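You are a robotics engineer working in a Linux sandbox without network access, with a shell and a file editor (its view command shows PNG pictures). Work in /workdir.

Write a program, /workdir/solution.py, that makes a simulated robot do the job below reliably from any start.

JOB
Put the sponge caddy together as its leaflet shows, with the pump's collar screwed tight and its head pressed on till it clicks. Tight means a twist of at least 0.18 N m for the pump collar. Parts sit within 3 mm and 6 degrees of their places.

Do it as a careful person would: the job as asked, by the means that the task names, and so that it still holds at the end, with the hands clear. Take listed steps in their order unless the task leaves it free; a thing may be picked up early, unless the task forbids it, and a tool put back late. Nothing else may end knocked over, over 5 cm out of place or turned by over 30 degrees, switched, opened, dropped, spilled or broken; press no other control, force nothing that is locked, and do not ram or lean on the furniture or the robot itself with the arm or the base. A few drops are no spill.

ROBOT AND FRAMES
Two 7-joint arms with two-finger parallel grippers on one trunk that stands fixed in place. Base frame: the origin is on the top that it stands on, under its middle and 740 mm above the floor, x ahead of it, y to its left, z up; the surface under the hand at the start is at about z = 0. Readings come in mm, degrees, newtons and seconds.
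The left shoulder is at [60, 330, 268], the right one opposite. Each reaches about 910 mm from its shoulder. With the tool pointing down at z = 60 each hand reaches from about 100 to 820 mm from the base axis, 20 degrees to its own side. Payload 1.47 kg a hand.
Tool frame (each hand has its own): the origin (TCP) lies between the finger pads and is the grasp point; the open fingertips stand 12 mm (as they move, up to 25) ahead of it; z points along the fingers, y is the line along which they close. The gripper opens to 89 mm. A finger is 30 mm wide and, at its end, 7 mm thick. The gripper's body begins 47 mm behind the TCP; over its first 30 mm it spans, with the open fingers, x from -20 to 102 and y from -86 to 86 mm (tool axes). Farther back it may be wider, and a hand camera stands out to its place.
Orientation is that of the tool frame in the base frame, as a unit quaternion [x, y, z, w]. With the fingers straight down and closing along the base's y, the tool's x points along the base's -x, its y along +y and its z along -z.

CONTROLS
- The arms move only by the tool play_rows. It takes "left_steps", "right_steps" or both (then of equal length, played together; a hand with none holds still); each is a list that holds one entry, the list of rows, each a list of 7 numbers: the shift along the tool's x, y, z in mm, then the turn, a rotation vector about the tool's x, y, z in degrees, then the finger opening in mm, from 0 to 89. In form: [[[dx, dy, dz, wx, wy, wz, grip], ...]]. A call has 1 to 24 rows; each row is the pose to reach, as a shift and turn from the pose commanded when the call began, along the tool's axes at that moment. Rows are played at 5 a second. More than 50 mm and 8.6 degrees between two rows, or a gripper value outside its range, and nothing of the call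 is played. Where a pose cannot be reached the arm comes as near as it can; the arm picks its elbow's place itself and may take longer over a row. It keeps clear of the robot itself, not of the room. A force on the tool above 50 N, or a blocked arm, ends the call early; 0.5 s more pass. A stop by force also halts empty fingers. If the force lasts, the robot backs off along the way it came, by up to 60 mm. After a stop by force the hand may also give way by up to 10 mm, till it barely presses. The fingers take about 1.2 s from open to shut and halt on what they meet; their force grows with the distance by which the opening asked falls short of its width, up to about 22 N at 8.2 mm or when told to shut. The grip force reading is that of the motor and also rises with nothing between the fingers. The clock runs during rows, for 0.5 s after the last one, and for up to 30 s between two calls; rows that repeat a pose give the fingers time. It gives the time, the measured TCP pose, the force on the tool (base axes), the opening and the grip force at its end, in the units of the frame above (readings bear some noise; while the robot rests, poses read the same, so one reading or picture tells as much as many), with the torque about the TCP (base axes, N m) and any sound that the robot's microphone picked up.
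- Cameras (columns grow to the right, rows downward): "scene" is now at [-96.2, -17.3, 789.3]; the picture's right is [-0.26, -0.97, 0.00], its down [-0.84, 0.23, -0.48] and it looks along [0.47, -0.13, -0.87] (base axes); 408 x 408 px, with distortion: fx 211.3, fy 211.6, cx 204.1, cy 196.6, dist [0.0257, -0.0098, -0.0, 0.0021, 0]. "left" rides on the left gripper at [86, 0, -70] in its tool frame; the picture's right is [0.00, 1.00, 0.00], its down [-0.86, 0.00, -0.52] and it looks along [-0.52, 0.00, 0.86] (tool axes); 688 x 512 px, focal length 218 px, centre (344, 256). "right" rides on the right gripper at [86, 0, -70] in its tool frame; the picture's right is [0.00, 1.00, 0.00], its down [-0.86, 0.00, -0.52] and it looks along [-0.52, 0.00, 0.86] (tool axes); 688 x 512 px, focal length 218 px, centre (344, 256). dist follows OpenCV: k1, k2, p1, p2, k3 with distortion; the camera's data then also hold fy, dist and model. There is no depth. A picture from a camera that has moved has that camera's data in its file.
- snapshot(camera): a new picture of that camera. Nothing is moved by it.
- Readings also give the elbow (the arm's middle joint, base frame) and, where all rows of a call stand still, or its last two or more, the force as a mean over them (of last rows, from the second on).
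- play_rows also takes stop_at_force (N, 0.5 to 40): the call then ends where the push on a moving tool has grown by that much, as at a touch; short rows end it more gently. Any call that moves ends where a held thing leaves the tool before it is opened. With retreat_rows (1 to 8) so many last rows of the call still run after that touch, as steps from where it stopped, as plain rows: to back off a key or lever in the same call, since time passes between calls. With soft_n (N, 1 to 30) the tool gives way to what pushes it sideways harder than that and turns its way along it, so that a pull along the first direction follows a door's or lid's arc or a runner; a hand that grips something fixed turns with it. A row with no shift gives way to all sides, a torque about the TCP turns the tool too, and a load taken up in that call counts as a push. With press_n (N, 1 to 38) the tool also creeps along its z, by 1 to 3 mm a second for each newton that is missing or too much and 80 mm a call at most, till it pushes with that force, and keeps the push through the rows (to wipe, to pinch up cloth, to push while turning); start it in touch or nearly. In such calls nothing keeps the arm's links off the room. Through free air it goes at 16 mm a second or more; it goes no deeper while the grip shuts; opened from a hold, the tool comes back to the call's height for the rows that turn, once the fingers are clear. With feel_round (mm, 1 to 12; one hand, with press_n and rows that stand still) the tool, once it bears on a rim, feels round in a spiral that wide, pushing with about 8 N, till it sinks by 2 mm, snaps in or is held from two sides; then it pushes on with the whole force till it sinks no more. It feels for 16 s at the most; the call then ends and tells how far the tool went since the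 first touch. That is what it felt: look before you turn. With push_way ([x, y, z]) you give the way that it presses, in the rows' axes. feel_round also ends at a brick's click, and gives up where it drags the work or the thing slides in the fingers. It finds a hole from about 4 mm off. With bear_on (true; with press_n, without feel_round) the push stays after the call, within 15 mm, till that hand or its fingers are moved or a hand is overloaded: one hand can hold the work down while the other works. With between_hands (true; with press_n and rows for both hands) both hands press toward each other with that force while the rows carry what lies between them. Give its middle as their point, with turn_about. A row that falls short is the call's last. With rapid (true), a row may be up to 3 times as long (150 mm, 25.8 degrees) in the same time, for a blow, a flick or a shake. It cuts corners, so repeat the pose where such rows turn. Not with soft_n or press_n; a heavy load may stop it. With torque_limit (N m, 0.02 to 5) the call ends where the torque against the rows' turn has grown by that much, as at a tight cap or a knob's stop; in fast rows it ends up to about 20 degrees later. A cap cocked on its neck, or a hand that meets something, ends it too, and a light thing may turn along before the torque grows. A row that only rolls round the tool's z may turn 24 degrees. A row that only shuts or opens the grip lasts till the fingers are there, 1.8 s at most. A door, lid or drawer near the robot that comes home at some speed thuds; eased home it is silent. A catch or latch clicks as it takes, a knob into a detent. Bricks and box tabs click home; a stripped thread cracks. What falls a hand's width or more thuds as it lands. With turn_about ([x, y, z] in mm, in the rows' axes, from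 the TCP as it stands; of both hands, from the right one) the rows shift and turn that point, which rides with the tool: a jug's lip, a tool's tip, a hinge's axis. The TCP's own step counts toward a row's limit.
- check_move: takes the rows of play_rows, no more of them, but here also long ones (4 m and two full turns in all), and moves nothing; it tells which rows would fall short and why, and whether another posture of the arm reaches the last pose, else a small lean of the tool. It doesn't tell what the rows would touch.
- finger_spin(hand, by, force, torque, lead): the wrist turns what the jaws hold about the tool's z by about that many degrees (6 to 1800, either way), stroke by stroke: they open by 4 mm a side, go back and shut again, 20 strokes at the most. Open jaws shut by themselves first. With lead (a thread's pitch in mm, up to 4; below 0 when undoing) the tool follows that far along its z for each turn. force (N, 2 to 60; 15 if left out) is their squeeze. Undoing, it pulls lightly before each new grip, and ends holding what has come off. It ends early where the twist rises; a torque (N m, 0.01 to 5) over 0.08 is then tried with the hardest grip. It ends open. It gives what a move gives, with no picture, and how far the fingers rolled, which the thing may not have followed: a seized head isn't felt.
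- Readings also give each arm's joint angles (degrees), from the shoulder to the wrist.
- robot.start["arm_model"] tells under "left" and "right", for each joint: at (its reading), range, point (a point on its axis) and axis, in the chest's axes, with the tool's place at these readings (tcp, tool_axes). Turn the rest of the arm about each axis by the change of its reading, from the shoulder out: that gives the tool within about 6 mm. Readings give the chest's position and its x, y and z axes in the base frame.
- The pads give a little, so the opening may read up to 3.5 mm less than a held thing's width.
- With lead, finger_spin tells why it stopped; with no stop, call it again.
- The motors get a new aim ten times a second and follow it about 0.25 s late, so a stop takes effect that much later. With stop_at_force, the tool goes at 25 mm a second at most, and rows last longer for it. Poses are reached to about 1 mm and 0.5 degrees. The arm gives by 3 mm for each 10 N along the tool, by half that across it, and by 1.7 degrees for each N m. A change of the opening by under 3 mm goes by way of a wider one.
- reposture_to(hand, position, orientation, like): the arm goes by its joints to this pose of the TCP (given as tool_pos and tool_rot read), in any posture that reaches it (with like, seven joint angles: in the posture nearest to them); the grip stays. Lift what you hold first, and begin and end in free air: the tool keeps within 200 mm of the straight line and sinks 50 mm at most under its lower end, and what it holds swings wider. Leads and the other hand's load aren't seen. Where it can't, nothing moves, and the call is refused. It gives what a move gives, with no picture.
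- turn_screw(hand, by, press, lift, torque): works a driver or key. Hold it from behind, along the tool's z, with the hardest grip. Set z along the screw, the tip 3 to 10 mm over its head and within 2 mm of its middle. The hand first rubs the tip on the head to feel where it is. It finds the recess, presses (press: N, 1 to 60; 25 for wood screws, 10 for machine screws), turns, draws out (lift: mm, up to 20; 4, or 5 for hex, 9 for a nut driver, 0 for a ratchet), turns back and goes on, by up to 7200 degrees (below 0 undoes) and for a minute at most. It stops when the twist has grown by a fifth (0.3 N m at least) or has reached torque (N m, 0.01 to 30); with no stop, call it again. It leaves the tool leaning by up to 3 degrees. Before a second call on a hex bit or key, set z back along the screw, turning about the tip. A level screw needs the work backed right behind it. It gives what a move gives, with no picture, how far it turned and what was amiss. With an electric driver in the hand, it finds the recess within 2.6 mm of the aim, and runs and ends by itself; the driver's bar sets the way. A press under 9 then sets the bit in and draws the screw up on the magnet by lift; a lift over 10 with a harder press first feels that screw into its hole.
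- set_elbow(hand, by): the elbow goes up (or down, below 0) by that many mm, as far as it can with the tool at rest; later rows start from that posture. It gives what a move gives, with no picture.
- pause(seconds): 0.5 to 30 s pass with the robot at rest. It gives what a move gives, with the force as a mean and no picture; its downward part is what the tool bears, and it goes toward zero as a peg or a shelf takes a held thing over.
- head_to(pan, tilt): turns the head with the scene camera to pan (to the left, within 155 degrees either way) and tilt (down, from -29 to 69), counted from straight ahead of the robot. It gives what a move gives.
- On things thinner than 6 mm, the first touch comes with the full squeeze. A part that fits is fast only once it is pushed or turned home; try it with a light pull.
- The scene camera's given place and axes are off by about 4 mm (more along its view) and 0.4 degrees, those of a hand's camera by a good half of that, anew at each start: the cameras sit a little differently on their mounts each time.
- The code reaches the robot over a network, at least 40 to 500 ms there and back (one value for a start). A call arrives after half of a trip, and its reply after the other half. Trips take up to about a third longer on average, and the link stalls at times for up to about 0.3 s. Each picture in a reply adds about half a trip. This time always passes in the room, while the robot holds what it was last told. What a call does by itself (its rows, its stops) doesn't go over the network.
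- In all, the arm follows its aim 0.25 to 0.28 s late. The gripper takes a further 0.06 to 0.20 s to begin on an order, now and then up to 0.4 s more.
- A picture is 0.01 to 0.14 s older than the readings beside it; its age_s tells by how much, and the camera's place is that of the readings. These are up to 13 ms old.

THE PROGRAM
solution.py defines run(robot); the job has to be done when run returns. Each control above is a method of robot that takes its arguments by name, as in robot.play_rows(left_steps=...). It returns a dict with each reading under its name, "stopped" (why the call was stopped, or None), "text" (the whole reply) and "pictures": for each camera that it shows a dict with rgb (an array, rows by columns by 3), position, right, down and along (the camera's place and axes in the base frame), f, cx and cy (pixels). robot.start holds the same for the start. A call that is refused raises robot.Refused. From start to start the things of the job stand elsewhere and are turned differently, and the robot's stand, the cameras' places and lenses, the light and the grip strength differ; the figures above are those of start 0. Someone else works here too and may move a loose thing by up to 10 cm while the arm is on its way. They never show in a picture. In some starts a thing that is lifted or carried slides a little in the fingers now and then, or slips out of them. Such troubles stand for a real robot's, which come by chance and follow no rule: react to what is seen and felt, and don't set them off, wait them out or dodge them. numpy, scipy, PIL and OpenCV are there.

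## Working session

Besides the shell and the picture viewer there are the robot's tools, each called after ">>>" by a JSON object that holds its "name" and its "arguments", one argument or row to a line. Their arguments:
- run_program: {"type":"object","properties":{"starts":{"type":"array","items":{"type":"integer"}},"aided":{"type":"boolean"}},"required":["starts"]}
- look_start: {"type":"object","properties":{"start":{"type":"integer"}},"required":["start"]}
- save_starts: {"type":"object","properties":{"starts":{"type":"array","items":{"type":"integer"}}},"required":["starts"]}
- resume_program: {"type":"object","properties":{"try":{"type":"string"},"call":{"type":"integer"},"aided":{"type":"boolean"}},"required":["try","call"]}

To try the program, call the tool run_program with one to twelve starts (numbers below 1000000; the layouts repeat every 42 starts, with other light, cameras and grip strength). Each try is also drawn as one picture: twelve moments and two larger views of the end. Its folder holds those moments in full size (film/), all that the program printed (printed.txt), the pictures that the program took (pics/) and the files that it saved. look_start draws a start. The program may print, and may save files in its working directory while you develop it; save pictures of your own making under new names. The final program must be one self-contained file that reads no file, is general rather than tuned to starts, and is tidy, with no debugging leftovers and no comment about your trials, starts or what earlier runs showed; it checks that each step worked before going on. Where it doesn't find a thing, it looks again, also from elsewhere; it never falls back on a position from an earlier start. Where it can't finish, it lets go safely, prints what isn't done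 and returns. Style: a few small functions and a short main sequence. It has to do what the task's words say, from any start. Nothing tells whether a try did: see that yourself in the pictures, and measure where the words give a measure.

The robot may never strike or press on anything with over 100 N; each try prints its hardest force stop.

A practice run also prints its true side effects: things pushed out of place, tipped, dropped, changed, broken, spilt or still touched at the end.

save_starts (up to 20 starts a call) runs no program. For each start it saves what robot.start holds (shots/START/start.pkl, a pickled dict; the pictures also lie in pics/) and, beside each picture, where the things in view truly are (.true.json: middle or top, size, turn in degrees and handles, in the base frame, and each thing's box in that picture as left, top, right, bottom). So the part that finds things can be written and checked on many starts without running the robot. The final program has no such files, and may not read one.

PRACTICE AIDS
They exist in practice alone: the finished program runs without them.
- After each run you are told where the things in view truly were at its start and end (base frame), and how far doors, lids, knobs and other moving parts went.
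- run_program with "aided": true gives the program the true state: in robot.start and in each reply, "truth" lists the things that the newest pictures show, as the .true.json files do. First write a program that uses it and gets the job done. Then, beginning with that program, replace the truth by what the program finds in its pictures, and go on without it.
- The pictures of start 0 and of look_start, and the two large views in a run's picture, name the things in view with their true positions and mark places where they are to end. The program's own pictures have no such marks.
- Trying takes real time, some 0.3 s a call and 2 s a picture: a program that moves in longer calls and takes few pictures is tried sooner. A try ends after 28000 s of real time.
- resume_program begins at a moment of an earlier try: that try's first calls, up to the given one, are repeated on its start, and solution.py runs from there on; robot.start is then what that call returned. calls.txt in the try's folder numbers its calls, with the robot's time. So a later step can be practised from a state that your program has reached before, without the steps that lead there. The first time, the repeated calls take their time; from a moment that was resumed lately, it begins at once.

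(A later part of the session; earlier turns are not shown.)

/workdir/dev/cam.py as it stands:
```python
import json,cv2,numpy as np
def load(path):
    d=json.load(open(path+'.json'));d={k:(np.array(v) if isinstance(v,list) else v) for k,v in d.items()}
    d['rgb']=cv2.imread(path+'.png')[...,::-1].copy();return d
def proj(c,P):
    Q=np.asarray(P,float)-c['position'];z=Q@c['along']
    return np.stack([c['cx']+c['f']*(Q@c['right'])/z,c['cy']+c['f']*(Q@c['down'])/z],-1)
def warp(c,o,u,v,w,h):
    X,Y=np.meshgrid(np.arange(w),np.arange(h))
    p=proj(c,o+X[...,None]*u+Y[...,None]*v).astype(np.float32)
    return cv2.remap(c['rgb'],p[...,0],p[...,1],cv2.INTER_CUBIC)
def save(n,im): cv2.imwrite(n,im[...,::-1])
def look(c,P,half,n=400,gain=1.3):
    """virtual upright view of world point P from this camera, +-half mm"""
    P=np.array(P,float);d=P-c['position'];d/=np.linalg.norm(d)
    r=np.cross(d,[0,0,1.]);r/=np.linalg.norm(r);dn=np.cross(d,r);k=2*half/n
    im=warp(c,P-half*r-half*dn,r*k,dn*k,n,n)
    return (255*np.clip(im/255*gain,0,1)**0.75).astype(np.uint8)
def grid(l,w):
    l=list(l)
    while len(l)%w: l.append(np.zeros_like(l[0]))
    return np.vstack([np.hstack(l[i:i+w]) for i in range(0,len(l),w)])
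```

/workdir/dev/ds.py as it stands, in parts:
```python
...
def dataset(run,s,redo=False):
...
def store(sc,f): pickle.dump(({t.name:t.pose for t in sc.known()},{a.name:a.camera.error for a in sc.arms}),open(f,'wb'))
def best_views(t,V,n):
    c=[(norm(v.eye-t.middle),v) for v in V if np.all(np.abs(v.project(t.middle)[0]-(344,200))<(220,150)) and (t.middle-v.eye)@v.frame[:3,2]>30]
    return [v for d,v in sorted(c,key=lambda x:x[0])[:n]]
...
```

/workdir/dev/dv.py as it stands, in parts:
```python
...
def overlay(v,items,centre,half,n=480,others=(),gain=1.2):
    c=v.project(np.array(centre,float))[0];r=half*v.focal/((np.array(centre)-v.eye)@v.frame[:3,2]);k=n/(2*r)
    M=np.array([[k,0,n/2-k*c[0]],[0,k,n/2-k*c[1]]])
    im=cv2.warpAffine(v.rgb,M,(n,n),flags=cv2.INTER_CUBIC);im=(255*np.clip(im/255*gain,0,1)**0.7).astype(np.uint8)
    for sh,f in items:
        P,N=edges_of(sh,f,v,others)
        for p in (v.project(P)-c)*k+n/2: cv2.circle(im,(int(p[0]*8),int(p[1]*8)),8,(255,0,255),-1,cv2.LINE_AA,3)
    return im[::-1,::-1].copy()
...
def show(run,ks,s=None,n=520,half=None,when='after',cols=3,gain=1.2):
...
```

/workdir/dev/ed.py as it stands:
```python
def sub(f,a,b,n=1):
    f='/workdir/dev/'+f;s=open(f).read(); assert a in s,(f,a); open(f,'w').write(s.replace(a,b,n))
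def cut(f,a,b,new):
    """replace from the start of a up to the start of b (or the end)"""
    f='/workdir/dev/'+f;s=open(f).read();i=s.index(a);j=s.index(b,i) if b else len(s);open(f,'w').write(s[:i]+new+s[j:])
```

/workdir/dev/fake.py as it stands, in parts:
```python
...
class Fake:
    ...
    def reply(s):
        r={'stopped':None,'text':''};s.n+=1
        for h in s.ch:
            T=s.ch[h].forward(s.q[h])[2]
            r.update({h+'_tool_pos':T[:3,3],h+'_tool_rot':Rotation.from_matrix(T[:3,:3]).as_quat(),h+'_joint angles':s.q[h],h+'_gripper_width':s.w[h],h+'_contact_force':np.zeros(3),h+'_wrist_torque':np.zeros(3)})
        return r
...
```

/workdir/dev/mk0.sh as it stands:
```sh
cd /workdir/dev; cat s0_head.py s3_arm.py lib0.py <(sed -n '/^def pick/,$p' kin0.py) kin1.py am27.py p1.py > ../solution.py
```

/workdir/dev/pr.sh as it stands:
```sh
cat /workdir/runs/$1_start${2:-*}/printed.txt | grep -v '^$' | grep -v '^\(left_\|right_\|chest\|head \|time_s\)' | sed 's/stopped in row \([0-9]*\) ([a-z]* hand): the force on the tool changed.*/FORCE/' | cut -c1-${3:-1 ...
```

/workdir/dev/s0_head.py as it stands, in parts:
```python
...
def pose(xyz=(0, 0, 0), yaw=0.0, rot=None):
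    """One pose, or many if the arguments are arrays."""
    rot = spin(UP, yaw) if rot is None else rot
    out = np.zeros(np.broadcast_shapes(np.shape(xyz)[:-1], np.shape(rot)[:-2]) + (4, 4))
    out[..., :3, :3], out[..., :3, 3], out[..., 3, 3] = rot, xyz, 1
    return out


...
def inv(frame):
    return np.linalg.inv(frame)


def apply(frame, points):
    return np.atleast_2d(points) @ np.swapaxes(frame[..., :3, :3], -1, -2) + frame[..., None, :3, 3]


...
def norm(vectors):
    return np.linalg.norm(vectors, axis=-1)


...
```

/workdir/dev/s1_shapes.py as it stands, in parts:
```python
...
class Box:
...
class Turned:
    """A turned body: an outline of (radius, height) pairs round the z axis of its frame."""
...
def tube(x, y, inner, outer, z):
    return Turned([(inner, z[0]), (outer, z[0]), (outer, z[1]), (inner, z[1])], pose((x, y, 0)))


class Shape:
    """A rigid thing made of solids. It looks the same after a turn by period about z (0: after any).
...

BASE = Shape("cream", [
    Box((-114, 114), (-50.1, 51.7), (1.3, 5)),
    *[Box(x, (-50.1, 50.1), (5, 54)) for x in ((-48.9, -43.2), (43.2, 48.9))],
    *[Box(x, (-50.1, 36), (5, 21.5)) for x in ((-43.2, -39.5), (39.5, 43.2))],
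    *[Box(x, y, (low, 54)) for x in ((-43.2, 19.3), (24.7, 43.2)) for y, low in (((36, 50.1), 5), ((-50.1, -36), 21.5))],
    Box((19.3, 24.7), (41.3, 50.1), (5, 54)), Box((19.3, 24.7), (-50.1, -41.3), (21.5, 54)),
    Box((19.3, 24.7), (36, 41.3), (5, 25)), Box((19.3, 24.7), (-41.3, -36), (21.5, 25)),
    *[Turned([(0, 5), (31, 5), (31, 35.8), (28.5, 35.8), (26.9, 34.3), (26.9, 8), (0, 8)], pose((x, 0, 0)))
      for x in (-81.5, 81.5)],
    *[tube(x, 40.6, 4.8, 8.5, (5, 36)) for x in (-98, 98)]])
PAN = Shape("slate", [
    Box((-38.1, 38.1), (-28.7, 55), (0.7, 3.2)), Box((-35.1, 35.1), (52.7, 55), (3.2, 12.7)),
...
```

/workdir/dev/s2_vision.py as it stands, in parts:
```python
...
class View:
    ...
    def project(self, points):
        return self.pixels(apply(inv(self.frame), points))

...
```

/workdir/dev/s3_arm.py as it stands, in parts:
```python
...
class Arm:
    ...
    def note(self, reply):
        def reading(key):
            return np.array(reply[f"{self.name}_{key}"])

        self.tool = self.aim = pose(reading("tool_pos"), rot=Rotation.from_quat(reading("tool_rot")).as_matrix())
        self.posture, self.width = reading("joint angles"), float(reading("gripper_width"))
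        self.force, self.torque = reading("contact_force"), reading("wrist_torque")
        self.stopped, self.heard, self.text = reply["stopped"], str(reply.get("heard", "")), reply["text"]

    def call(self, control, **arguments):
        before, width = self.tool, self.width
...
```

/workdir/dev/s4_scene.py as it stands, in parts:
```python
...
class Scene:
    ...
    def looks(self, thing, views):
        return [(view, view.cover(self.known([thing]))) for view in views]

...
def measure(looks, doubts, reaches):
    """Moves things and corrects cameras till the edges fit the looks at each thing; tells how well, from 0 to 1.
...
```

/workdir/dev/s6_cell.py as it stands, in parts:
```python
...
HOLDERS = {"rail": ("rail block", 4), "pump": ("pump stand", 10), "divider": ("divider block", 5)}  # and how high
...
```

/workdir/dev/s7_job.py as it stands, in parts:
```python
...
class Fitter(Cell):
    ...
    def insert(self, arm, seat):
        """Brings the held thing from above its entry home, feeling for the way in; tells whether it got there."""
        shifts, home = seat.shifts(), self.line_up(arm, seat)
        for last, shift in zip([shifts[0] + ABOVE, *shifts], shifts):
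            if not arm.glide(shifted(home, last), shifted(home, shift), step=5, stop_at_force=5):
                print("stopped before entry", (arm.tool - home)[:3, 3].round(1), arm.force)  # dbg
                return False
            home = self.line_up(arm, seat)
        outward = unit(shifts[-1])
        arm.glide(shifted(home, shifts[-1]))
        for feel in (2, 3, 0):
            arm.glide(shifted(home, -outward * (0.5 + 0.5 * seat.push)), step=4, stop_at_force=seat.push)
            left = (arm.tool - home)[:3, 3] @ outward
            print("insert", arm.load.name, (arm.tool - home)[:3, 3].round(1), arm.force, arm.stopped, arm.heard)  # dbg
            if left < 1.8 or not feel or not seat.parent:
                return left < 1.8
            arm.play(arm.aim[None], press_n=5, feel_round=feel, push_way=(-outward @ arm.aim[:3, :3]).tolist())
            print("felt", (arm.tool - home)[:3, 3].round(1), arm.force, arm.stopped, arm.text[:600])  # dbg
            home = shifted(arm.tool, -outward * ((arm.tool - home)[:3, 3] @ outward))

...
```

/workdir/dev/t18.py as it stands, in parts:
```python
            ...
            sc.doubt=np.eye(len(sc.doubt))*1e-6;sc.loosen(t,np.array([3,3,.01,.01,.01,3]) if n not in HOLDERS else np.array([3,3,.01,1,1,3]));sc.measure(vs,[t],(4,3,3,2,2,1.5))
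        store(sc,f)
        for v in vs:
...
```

>>> {"name": "run_program", "arguments": {
  "starts": [9,21]
}}

```text
start 9: the program ran to its end; ended at 1420 s after 459 calls; force stops 0; side effects: caddy grid is still touched; picture: runs/025_start9/film.png
truly, at the start (base frame, mm): caddy base middle [352.0, -225.0, 27.0], turned 129.0 degrees; drip pan middle [284.0, -454.0, 11.0], turned -6.0 degrees; drain grid middle [421.0, -418.0, 16.0], turned -93.0 degrees; sponge divider middle [523.0, -428.0, 30.0], turned -73.0 degrees; soap flask middle [260.0, -37.0, 56.0], turned -168.0 degrees; pump unit middle [538.0, -46.0, 76.0], turned -89.0 degrees; brush pot middle [388.0, -6.0, 24.0], turned -70.0 degrees; knob brush middle [522.0, 76.0, 40.0], turned 51.0 degrees; rail bow middle [517.0, -224.0, 75.0], turned -89.0 degrees; pump collar middle [175.0, -122.0, 10.0], turned -171.0 degrees; pump head middle [162.0, -23.0, 11.0], turned -149.0 degrees; turned pump stand middle [538.0, -46.0, 50.0], turned -89.0 degrees; scrap tray middle [305.0, 150.0, 11.0], turned 0.0 degrees; slotted block middle [523.0, -428.0, 11.0], turned -73.0 degrees; long drilled block middle [518.0, -224.0, 17.0], turned -89.0 degrees; leaflet middle [684.0, -259.0, 133.0], turned -91.0 degrees
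truly, at the end (base frame, mm): caddy base middle [263.0, -225.0, 27.0], turned -101.0 degrees; drip pan middle [241.0, -221.0, 19.0], turned -101.0 degrees; drain grid middle [264.0, -224.0, 94.0], turned -102.0 degrees; sponge divider middle [523.0, -428.0, 30.0], turned -73.0 degrees; soap flask middle [260.0, -37.0, 56.0], turned -168.0 degrees; pump unit middle [538.0, -46.0, 76.0], turned -89.0 degrees; brush pot middle [388.0, -6.0, 24.0], turned -70.0 degrees; knob brush middle [522.0, 76.0, 40.0], turned 51.0 degrees; rail bow middle [517.0, -224.0, 75.0], turned -89.0 degrees; pump collar middle [175.0, -122.0, 10.0], turned -171.0 degrees; pump head middle [162.0, -23.0, 11.0], turned -149.0 degrees; long drilled block middle [518.0, -224.0, 17.0], turned -89.0 degrees; turned pump stand middle [538.0, -46.0, 50.0], turned -89.0 degrees; slotted block middle [523.0, -428.0, 11.0], turned -73.0 degrees; scrap tray middle [305.0, 150.0, 11.0], turned 0.0 degrees; leaflet middle [684.0, -259.0, 133.0], turned -91.0 degrees
d [0.4 0.1 4.6] [-0.2 -0.7  0.2] stopped in row 2 (left hand): the force on the tool changed by as much as was asked; the commanded pose now lies on the row's line, as far along as the tool got 
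[138]  track base worth 0.72 [0.36 0.51 0.46] score 0.63 [-2.7  1.4  0. ] [-0.  -0.   0.1]
[139]  track grid worth 0.83 [0.74 0.67 0.61] score 0.51 [-0.  -0.1 -0.3] [ 0.1  0.3 -0.1]
[140]  track base worth 0.75 [0.6  0.54 0.5 ] score 0.57 [-0.1 -0.1  0. ] [0. 0. 0.]
[141]  track grid worth 0.83 [0.69 0.48 0.53] score 0.47 [-0.1  0.1  0.2] [-0.1 -0.2 -0. ]
insert grid [-0.6  0.5  4.9] [-0.1  0.2  1.3] stopped in row 10 (left hand): the force on the tool changed by as much as was asked; the commanded pose now lies on the row's line, as far along as the tool got 
felt [-1.2 -1.1  4.1] [0.3 0.2 5.1] None time_s: 1398.2
left_tool_pos: [263.7, -228.2, 59.3]
left_tool_rot: [0.995, -0.094, -0.034, 0.001]
left_contact_force: [0.3, 0.2, 5.1]
left_mean force: [0.43, 0.63, 4.34]
left_wrist_torque: [0.18, 0.02, -0.1]
left_gripper_width: 12.0
left_gripper_force: 28.0
left_joint angles: [63.8, 36.4, 6.1, 94.6, -0.1, 50.8, 58.0]
left_elbow: [148.8, 131.4, 472.8]
right_tool_pos: [312.1, -474.7, 538.2]
right_tool_rot: [0.966, -0.259, -0.001, -0.001]
right_contact_force: [0.2, 0.0, 0.4]
right_mean force: [-0.03, -0.04, -0.06]
right_wrist_torque: [0.02, -0.01, -0.01]
right_gripper_width: 25.3
right_gripper_fo
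insert grid [-0.1  0.1  4.1] [ 1.1  0.8 -0.1] stopped in row 2 (left hand): the force on the tool changed by as much as was asked; the commanded pose now lies on the row's line, as far along as the tool got 
felt [-1.4  4.1  3.9] [-0.7  0.2  4.3] None time_s: 1416.5
left_tool_pos: [262.3, -224.1, 59.1]
left_tool_rot: [0.994, -0.106, -0.037, 0.0]
left_contact_force: [-0.7, 0.2, 4.3]
left_mean force: [-0.23, -0.11, 4.03]
left_wrist_torque: [0.11, -0.03, 0.1]
left_gripper_width: 12.0
left_gripper_force: 27.7
left_joint angles: [63.1, 35.9, 6.8, 95.5, -0.4, 50.8, 56.8]
left_elbow: [150.0, 133.9, 474.9]
right_tool_pos: [312.1, -474.7, 538.2]
right_tool_rot: [0.966, -0.259, -0.001, -0.001]
right_contact_force: [0.3, -0.2, -0.8]
right_mean force: [-0.03, 0.02, 0.02]
right_wrist_torque: [-0.02, 0.01, 0.0]
right_gripper_width: 25.3
right_gripper_for
insert grid [-0.3  0.   3.9] [0.3 0.7 1.2] stopped in row 3 (left hand): the force on the tool changed by as much as was asked; the commanded pose now lies on the row's line, as far along as the tool got 
NOT DONE grid the grid does not go in

start 21: the program ran to its end; ended at 362 s after 157 calls; force stops 0; side effects: none; picture: runs/025_start21/film.png
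truly, at the start (base frame, mm): caddy base middle [351.0, -134.0, 27.0], turned -96.0 degrees; drip pan middle [207.0, -396.0, 11.0], turned 117.0 degrees; drain grid middle [393.0, -333.0, 16.0], turned -101.0 degrees; sponge divider middle [513.0, -382.0, 30.0], turned -78.0 degrees; soap flask middle [477.0, 163.0, 56.0], turned 3.0 degrees; pump unit middle [508.0, 6.0, 76.0], turned -80.0 degrees; brush pot middle [359.0, 66.0, 24.0], turned 43.0 degrees; knob brush middle [192.0, -140.0, 40.0], turned 156.0 degrees; rail bow middle [504.0, -173.0, 75.0], turned -101.0 degrees; pump collar middle [226.0, -273.0, 10.0], turned -28.0 degrees; pump head middle [233.0, -219.0, 11.0], turned 0.0 degrees; turned pump stand middle [508.0, 6.0, 50.0], turned -80.0 degrees; slotted block middle [513.0, -382.0, 11.0], turned -78.0 degrees; scrap tray middle [305.0, 200.0, 11.0], turned 0.0 degrees; long drilled block middle [505.0, -173.0, 17.0], turned -101.0 degrees; leaflet middle [680.0, -182.0, 133.0], turned -91.0 degrees
truly, at the end (base frame, mm): caddy base middle [352.0, -135.0, 27.0], turned -96.0 degrees; drip pan middle [236.0, -124.0, 11.0], turned -98.0 degrees; drain grid middle [393.0, -333.0, 16.0], turned -101.0 degrees; sponge divider middle [513.0, -382.0, 30.0], turned -78.0 degrees; soap flask middle [477.0, 163.0, 56.0], turned 3.0 degrees; pump unit middle [508.0, 6.0, 76.0], turned -80.0 degrees; brush pot middle [359.0, 66.0, 24.0], turned 43.0 degrees; knob brush middle [424.0, 19.0, 40.0], turned -168.0 degrees; rail bow middle [504.0, -173.0, 75.0], turned -101.0 degrees; pump collar middle [226.0, -273.0, 10.0], turned -28.0 degrees; pump head middle [233.0, -219.0, 11.0], turned 0.0 degrees; long drilled block middle [505.0, -173.0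, 17.0], turned -101.0 degrees; scrap tray middle [305.0, 200.0, 11.0], turned 0.0 degrees; turned pump stand middle [508.0, 6.0, 50.0], turned -80.0 degrees; slotted block middle [513.0, -382.0, 11.0], turned -78.0 degrees
an 13.9 [0.4 0.5 0.2]
[32]  track base worth 0.16 [0.4  0.32 0.2 ] score 0.51 [ 0.3 -0.2 -0. ] [ 0. -0.  0.]
[33]  track pan worth 0.95 [0.53 0.48 0.56] score 0.52 [ 0.8 -1.1  0.4] [-0.6  0.5  0.1]
[34]  track base worth 0.00 
[35]  track pan worth 0.97 [0.66 0.61 0.55] score 0.51 [-0.   0.2  0.1] [-0.   0.2  0.1]
[36]  track base worth 0.00 
[37]  track pan worth 0.97 [0.65 0.44 0.32] score 0.46 [-0.1 -0.1 -0. ] [ 0.1  0.2 -0.2]
insert pan [-57.7   6.3   1.8] [-0.8  0.4  2.2] stopped in row 9 (left hand): the force on the tool changed by as much as was asked; the commanded pose now lies on the row's line, as far along as the tool got 
felt [-1.3  0.7  1.9] [-0.9 -0.1  5.5] None time_s: 331.8
left_tool_pos: [278.4, -127.0, 36.4]
left_tool_rot: [0.999, -0.051, -0.005, -0.004]
left_contact_force: [-0.9, -0.1, 5.5]
left_mean force: [-1.38, 0.08, 4.66]
left_wrist_torque: [-0.05, -0.12, -0.02]
left_gripper_width: 13.9
left_gripper_force: 27.7
left_joint angles: [63.5, 24.2, 0.9, 119.4, -0.2, 37.1, 58.6]
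left_elbow: [132.8, 178.8, 515.9]
right_tool_pos: [332.4, -428.7, 537.7]
right_tool_rot: [0.985, -0.174, 0.0, 0.0]
right_contact_force: [-0.6, -0.2, 0.4]
right_mean force: [0.05, -0.04, -0.05]
right_wrist_torque: [0.01, 0.0, -0.03]
right_gripper_width: 26.0
right_gripper_fo
insert pan [-0.  -0.9  0.3] [-5.1  1.1  6. ] None 
[38]  track base worth 0.98 [0.61 0.55 0.51] score 0.55 [-0.  -0.1 -0. ] [-0.  0.  0.]
[39]  track pan worth 0.67 [0.49 0.53 0.45] score 0.70 [4.4 0.9 2.4] [-1.9 -3.4  0.4]
the pan does not sit right; trying again
plan pan right grip 2.2 cost 6.8 (34, [55, -8, 0, 167, -83, 30, -43], 0) (30, [17, -13, 35, 169, -75, 19, -50], 0)
[40]  track pan worth 0.44 [0.34 0.35 0.33] score 0.58 [-1.4 -2.8 -0. ] [-0.  -0.1 -3.2]
gripped pan 14.4 [-2.2  0.6 -0.1]
the pan slipped out of the fingers; trying again
there is no free route for the right arm
there is no free route for the right arm
there is no free route for the right arm
there is no free route for the right arm
there is no free route for the right arm
[41]solution.py:545: RuntimeWarning: invalid value encountered in divide
  return total / (worth + 0.1 * np.sqrt(len(looks))), worth
search pan nan [[0.0, 0.0, 1.0], [36.7, -482.5, 0.0]]
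[42]  track pan worth 0.00 
set aside pan
no hand can get hold of the pan; trying again
set aside pan
no hand can get hold of the pan; trying again
set aside pan
no hand can get hold of the pan; trying again
set aside pan
NOT DONE pan no hand can get hold of the pan
```

```bash
cd /workdir/dev; python3 - <<'E'
from ed import *
sub('s7_job.py','arm.force, arm.stopped, arm.text[:600])','arm.force, arm.heard, arm.said)')
sub('s7_job.py','arm.force, arm.stopped, arm.heard)','arm.force, bool(arm.stopped), arm.heard)')
sub('s3_arm.py','''reply["text"]\n''','''reply["text"]\n        self.said = {k: v for k, v in reply.items() if not k.startswith(("left_", "right_", "chest", "head", "time_s", "text", "pictures", "truth", "arm_m"))}  # dbg\n''')
E
bash pr.sh 025 9 | grep -v '^\[.*search' | head -48; python3 -c "
from dv import *
show(25,[36,37,38,39],21,n=560,cols=2,half=95)"
```

```text
calibrated 0.56 [[1.32, -0.29, -1.64, -0.1, 0.03, -0.08], [0.88, -0.65, -2.45, -0.01, 0.05, 0.1]]
calibrated 0.57 [[1.3, -0.32, -1.67, -0.11, 0.03, -0.09], [0.82, -0.57, -2.4, 0.0, 0.06, 0.11]]
calibrated 0.58 [[1.29, -0.27, -1.65, -0.1, 0.03, -0.08], [0.8, -0.54, -2.34, 0.01, 0.07, 0.11]]
site [ 353. -225.] 129.0 [inf]
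site [ 372. -226.] -100.0 [ 0.3  0.2  0.9  0.1  0.1  0.1 -1.3  0.4  0.4  0.4  0.4]
plan base left grip 0.0 cost 0.6 (0, [58, 41, 0, 89, 0, 51, 7], 0) (0, [64, 39, 0, 92, 0, 49, 144], 0)
[13]  track base worth 0.94 [0.65 0.59 0.54] score 0.67 [-0.4  0.6  0. ] [-0.  0.  0.]
gripped base 13.6 [0.1 0.  1.5]
the base slipped out of the fingers; trying again
[15]  track base worth 2.00 [0.62 0.56 0.51] score 0.68 [-0.3 -0.3  0. ] [0.  0.  0.3]
plan base left grip 0.0 cost 0.8 (0, [56, 39, 0, 92, 0, 49, 6], 0) (0, [64, 39, 0, 92, 0, 49, 144], 0)
[16]  track base worth 0.94 [0.66 0.59 0.54] score 0.63 [-0.4 -0.1 -0. ] [-0.   0.   0.1]
gripped base 0.1 [-0.1  0.3 -0.7]
the fingers did not get hold of the base; trying again
plan base left grip 0.0 cost 0.9 (0, [64, 42, 0, 87, 0, 51, 14], 0) (0, [58, 50, 0, 72, 0, 58, 138], 0)
[17]  track base worth 0.94 [0.11 0.11 0.17] score 0.31 [-34.  -13.4  -0.1] [ -0.    0.  -19.8]
the base is no longer where it was; trying again
[19]  track base worth 2.00 [0.59 0.53 0.49] score 0.59 [-0.  -0.2 -0. ] [-0.  -0.  -0.1]
plan base left grip 0.0 cost 1.2 (0, [70, 42, 0, 86, 0, 52, -160], 0) (0, [58, 50, 0, 72, 0, 58, -42], 0)
[20]  track base worth 0.91 [0.6  0.54 0.46] score 0.61 [ 0.3  0.2 -0. ] [-0. -0. -0.]
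gripped base 14.2 [-1.  -0.9  0.1]
[21]  track base worth 0.72 [0.5  0.56 0.48] score 0.59 [-1.   0.4 -1.3] [ 1.6 -0.2  0.3]
[22]  track base worth 0.67 [0.64 0.55 0.53] score 0.61 [-0.   0.1 -0.1] [-0.  0. -0.]
insert base [ 0.2 -0.2  1.4] [ 0.   1.2 -6. ] FORCE
[23]  track base worth 0.91 [0.61 0.58 0.53] score 0.68 [-0.1  1.   0. ] [-0.  -0.   0.1]
===== pan
set aside pan
plan pan right grip 0.0 cost 2.4 (0, [-38, -9, 0, 168, 0, 21, -123], 0) (0, [49, -16, 0, 175, 0, 22, 109], 0)
[24]  track pan worth 1.00 [0.64 0.46 0.43] score 0.55 [0.2 0.7 0. ] [ 0.  -0.  -0.1]
gripped pan 14.3 [-0.1 -0.5 -0.3]
[25]  track pan worth 0.95 [0.59 0.45 0.4 ] score 0.43 [-0.1 -0.3 -0.2] [ 0.1  0.2 -0.2]
[26]  track pan worth 0.98 [0.61 0.55 0.27] score 0.46 [-0.2  0.1  0.2] [-0.1  0.1  0.2]
insert pan [0.1 0.  0. ] [-0.7  0.2  0.7] FORCE
[27]  track pan worth 1.00 [0.59 0.49 0.47] score 0.56 [0.5 0.  0. ] [-0. -0.  0.]
plan pan left grip 0.0 cost 0.7 (0, [71, 25, 0, 121, 0, 35, 11], 0) (0, [66, 38, 0, 97, 0, 45, 57], 0)
[28]  track pan worth 1.00 [0.69 0.63 0.58] score 0.59 [-0.4  0.5  0. ] [-0. -0.  0.]
gripped pan 13.9 [-0.1  0.9 -0.1]
[29]  track base worth 0.17 [0.36 0.34 0.31] score 0.59 [ 0.4 -0.   0. ] [ 0. -0.  0.]
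[30]  track pan worth 0.97 [0.64 0.59 0.31] score 0.52 [ 0.3 -0.3 -0. ] [ 0.2  0.3 -0.1]
[31]  track base worth 0.00 
[32]  track pan worth 0.97 [0.6  0.56 0.34] score 0.53 [ 0.3 -0.3  0.2] [ 0.2  0.  -0. ]
[33]  track base worth 0.00 
[34]  track pan worth 0.97 [0.64 0.58 0.42] score 0.52 [-0.4  0.1 -0.3] [-0.1  0.3  0.2]
insert pan [-83.5  13.5   0.2] [-0.2 -0.1 -0.6] FORCE
felt [-5.2  0.1  2.2] [ 0.  -0.4  1. ] None time_s: 304.9
insert pan [2.  0.8 0. ] [-2.2  0.5  1.2] None 
[35]  track base worth 0.98 [0.35 0.57 0.52] score 0.53 [ 1.7 -0.3  0. ] [-0.   0.1  0. ]
[36]  track pan worth 0.69 [0.58 0.53 0.48] score 0.50 [-0.3 -0.3  1.4] [-0.1 -0.9  0.1]
```

View /workdir/dev/a.png

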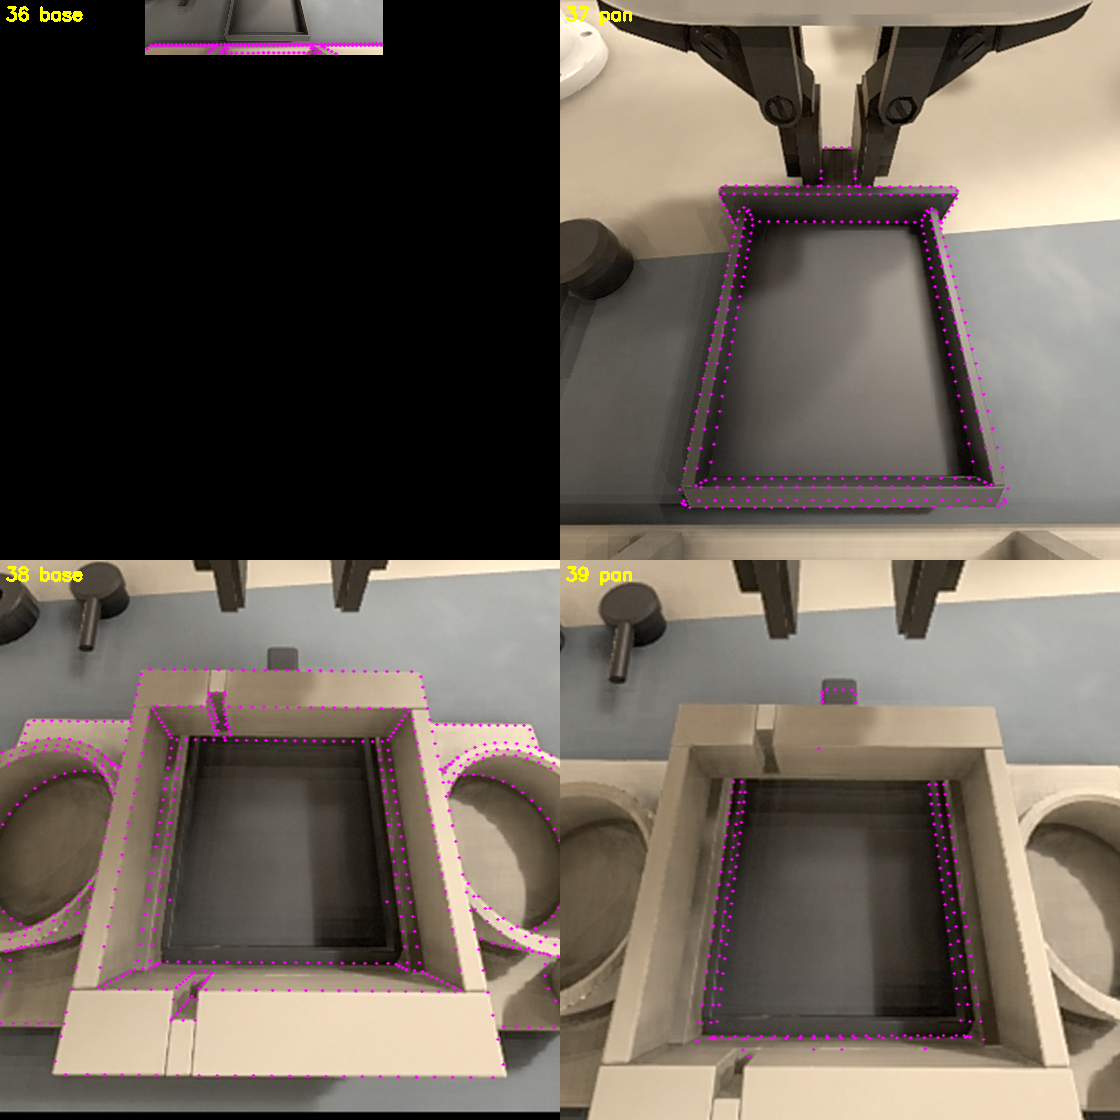

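```bash
cd /workdir/dev; python3 - <<'E'
from ds import *
j=json.load(open('/workdir/shots/9/pics/000_scene.true.json'));print({k:(v if k!='things' else len(v)) for k,v in j.items()})
ims=[]
for s in (9,21):
    sc,th,V,f=dataset(24,s);t=th['base']
    c=[]
    for v in V:
        e=apply(inv(t.pose),v.eye)[0];p=v.project(apply(t.pose,(0,-50,15)))[0]
        if e[1]<-110 and np.all(np.abs(p-(344,220))<(300,200)): c.append((norm(e-(0,-50,15))/(-(e[1]+50)/norm(e-(0,-50,15))),v,e))
    for d,v,e in sorted(c,key=lambda x:x[0])[:3]:
        print(s,v.number,e);ims.append(overlay(v,[(t.shape,t.pose)],apply(t.pose,(0,-50,25))[0],62,620,[],1.2))
cv2.imwrite('a.png',np.vstack([np.hstack(ims[i:i+3]) for i in range(0,len(ims),3)])[...,::-1])
E
```

```text
{'time_s': 0.0, 'things': 16}
9 41 [ 116.42 -248.09   95.87]
9 54 [ 155.06 -219.94  122.39]
9 9 [  68.59 -388.63  116.98]
21 29 [  59.61 -147.27  110.19]
21 64 [ -64.61 -185.52  116.34]
21 27 [  -1.27 -208.37  146.49]
```

View /workdir/dev/a.png

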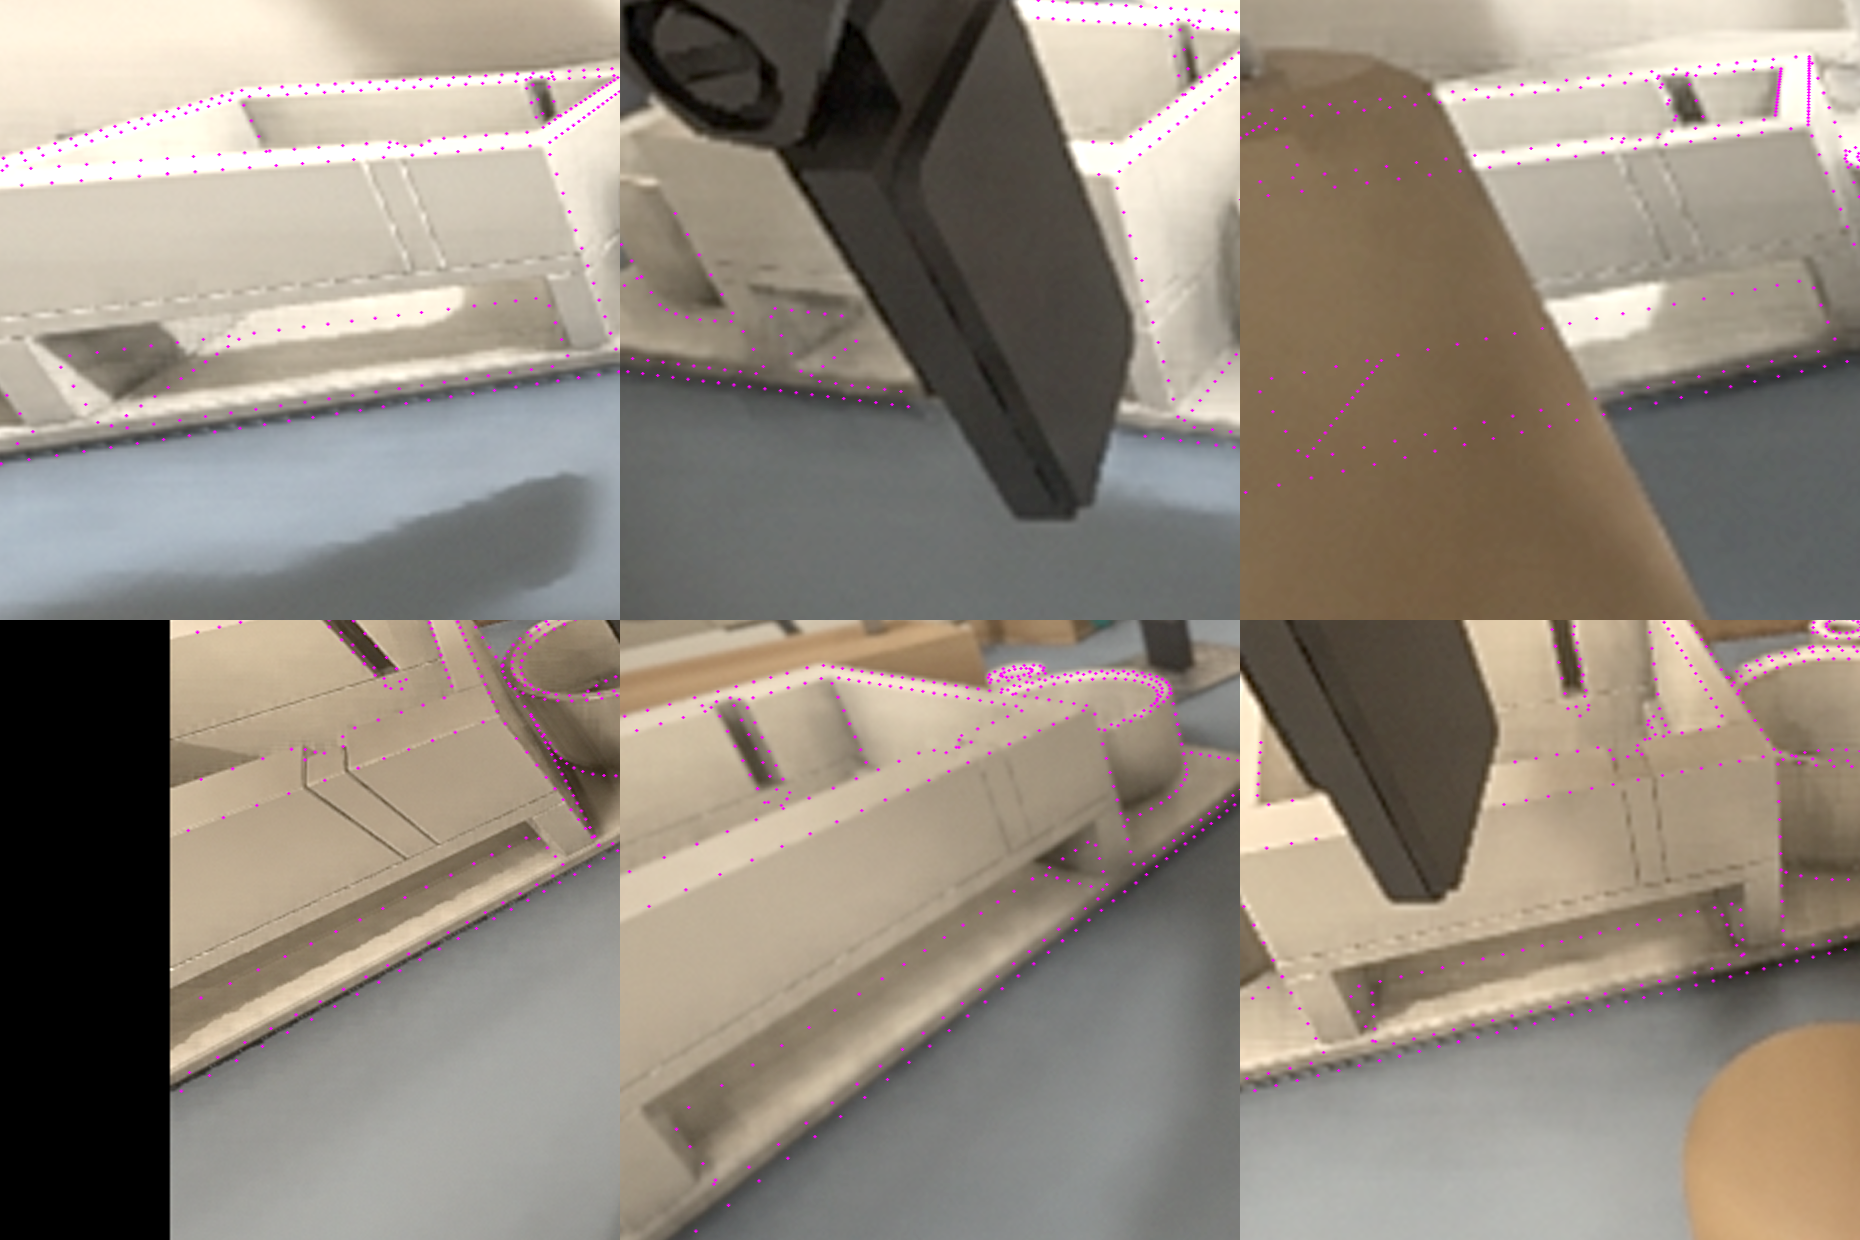

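```bash
cd /workdir/dev; python3 - <<'E'
from ed import *
cut('s1_shapes.py','BASE = Shape','PAN = Shape','''BASE = Shape("cream", [
    Box((-113.5, 113.5), (-50.1, 50.1), (1, 8)),
    *[Box(x, (-50.1, 50.1), (8, 54)) for x in ((-48.9, -43.2), (43.2, 48.9))],
    *[Box(x, (-50.1, 36), (8, 26)) for x in ((-43.2, -39.2), (39.2, 43.2))],
    *[Box(x, y, (low, 54)) for x in ((-43.2, 19.3), (24.7, 43.2)) for y, low in (((36, 50.1), 8), ((-50.1, -36), 26))],
    Box((19.3, 24.7), (41.3, 50.1), (8, 54)), Box((19.3, 24.7), (-50.1, -41.3), (26, 54)),
    Box((19.3, 24.7), (36, 41.3), (8, 30)), Box((19.3, 24.7), (-41.3, -36), (26, 30)),
    *[Turned([(26.9, 8), (31, 8), (31, 35.8), (28.5, 35.8), (26.9, 34.3)], pose((x, 0, 0))) for x in (-81.5, 81.5)],
    *[tube(x, 40.6, 4.8, 8.5, (8, 36)) for x in (-98, 98)]])
''')
E
M=120 python3 t18.py base > /tmp/a;  cat /tmp/a | sed 's/concave/cc/; s/\.0\b//g; s/  */ /g' | grep -v 'z=54\|z=35.8\|cont\|z=36' | paste - - | cut -c1-150; python3 - <<'E'
from ds import *
ims=[]
sc,th,V,f=dataset(24,21);t=th['base']
for k,c in ((29,(0,-50,25)),(27,(0,-50,25)),(64,(-80,-50,10))):
    ims.append(overlay(V[k-1],[(t.shape,t.pose)],apply(t.pose,c)[0],58,560,[],1.2))
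for v,c in zip(best_views(t,V,3),((0,0,20),(0,0,20),(0,0,20))):
    ims.append(overlay(v,[(t.shape,t.pose)],apply(t.pose,c)[0],75,560,[],1.2))
cv2.imwrite('a.png',np.vstack([np.hstack(ims[i:i+3]) for i in range(0,len(ims),3)])[...,::-1])
E
```

```text
Traceback (most recent call last):
  File "/workdir/dev/t18.py", line 25, in <module>
    sc.doubt=np.eye(len(sc.doubt))*1e-6;sc.loosen(t,np.array([3,3,.01,.01,.01,3]) if n not in HOLDERS else np.array([3,3,.01,1,1,3]));sc.measure(vs,[t],(4,3,3,2,2,1.5))
                        ^^^^^^^^
AttributeError: 'Scene' object has no attribute 'doubt'
```

View /workdir/dev/a.png

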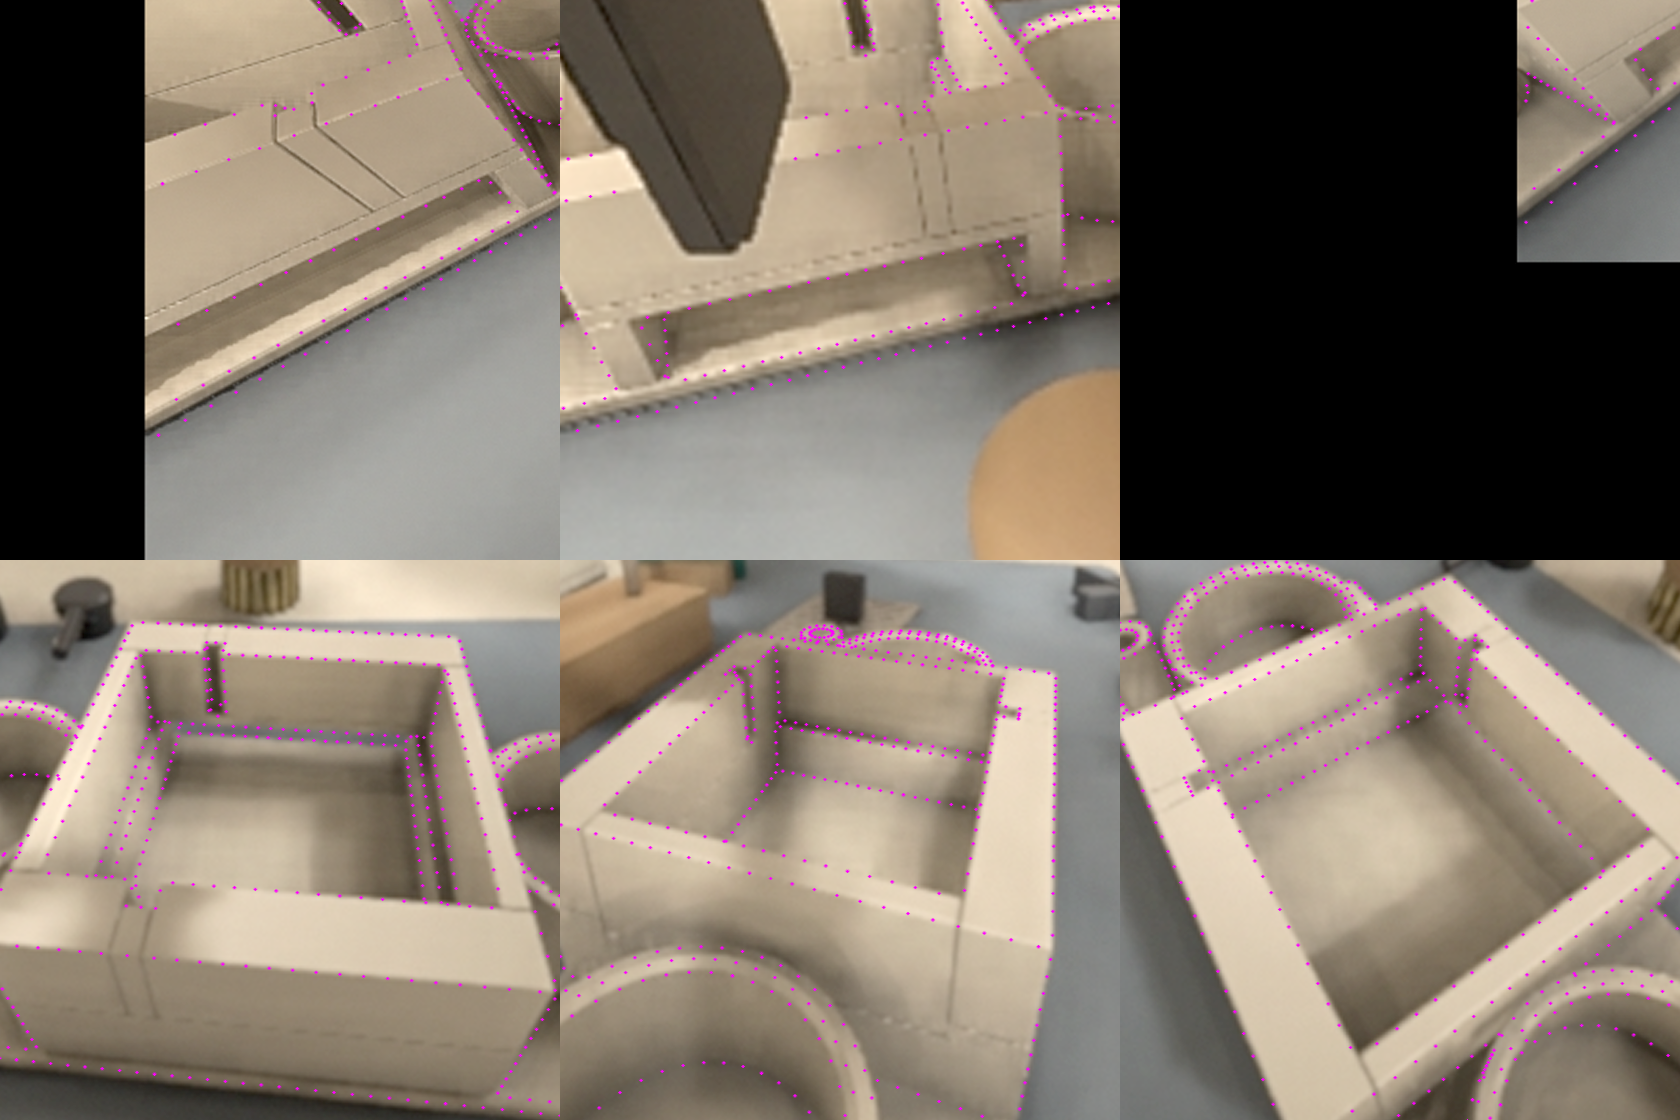

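```bash
cd /workdir/dev; python3 - <<'E'
from ed import *
cut('t18.py','            sc.doubt=np.eye','        store(sc','            measure({t:sc.looks(t,vs)},{t:(np.array([3,3,.01,.01,.01,3]) if n not in HOLDERS else np.array([3,3,.01,1,1,3]),t.pose)},(2,1.5,1,1,.5))\n')
E
M=120 python3 t18.py base > /tmp/a;  cat /tmp/a | sed 's/concave/cc/; s/\.0\b//g; s/  */ /g' | grep -v 'z=54\|z=35.8\|cont\|z=36' | paste - - | cut -c1-150
```

```text
== base	0 x y=-50.1 z=8 1614 [ 0. -0.9] q=0.83
0 x y=50.1 z=1 854 [1.2 1.5] q=0.54	0 x y=50.1 z=8 655 [ 0.5 -0. ] q=0.16
0 y x=-113.5 z=8 353 [-0.1 -0.4] q=0.57	0 y x=113.5 z=8 476 [ 0.2 -0.8] q=0.56
1 z x=-48.9 y=50.1 329 [ 0.2 -0.1] q=0.54	2 y x=48.9 z=8 cc 292 [-0.1 0.4] q=0.50
2 z x=48.9 y=-50.1 368 [-0.4 0.1] q=0.54	2 z x=48.9 y=50.1 320 [-0.1 -0.2] q=0.46
3 y x=-43.2 z=26 cc 365 [0.1 0.8] q=0.66	3 y x=-39.2 z=8 cc 399 [0.1 0.5] q=0.53
3 y x=-39.2 z=26 399 [0.3 0.7] q=0.78	4 y x=39.2 z=8 cc 343 [0. 0.3] q=0.43
4 y x=39.2 z=26 331 [-0.1 0.4] q=0.74	4 y x=43.2 z=26 cc 332 [-0.2 0.8] q=0.60
5 z x=19.3 y=36 183 [-0.3 0. ] q=0.73	6 x y=-36 z=26 262 [-0.2 -0. ] q=0.56
6 z x=-43.2 y=-36 cc 122 [0.4 0.7] q=0.46	6 z x=19.3 y=-36 150 [ 0.2 -0.5] q=0.62
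8 z x=24.7 y=-36 159 [ 0.1 -0.2] q=0.47	13 ring r=26.9 z=8 cc 542 [ 0.2 -0.1] q=0.41
13 ring r=31 z=8 cc 410 [-0.3 -0. ] q=0.55	13 ring r=26.9 z=34.3 1353 [-0.2 0.1] q=0.56
14 ring r=26.9 z=8 cc 604 [ 0.1 -0. ] q=0.40	14 ring r=31 z=8 cc 479 [-0.1 0.2] q=0.41
14 ring r=26.9 z=34.3 1449 [-0.2 0.1] q=0.51	15 ring r=8.5 z=8 cc 128 [-0. 0.2] q=0.45
16 ring r=8.5 z=8 cc 133 [-0.1 0.5] q=0.45	1 y x=-48.9 z=8 cc 176 [-0.2 0.1] q=0.50
1 z x=-48.9 y=-50.1 385 [0.1 0. ] q=0.68	7 z x=24.7 y=36 175 [-0.1 0.2] q=0.65
5 x y=36 z=8 cc 271 [ 0.3 -0.1] q=0.65	5 z x=-43.2 y=36 cc 134 [-0.7 0.4] q=0.49
0 x y=-50.1 z=1 1188 [ 1. -0.6] q=0.43	6 x y=-50.1 z=26 295 [0.1 0.2] q=0.75
0 y x=113.5 z=1 312 [0. 1.9] q=0.66	0 y x=-113.5 z=1 181 [0.4 1.3] q=0.56
```

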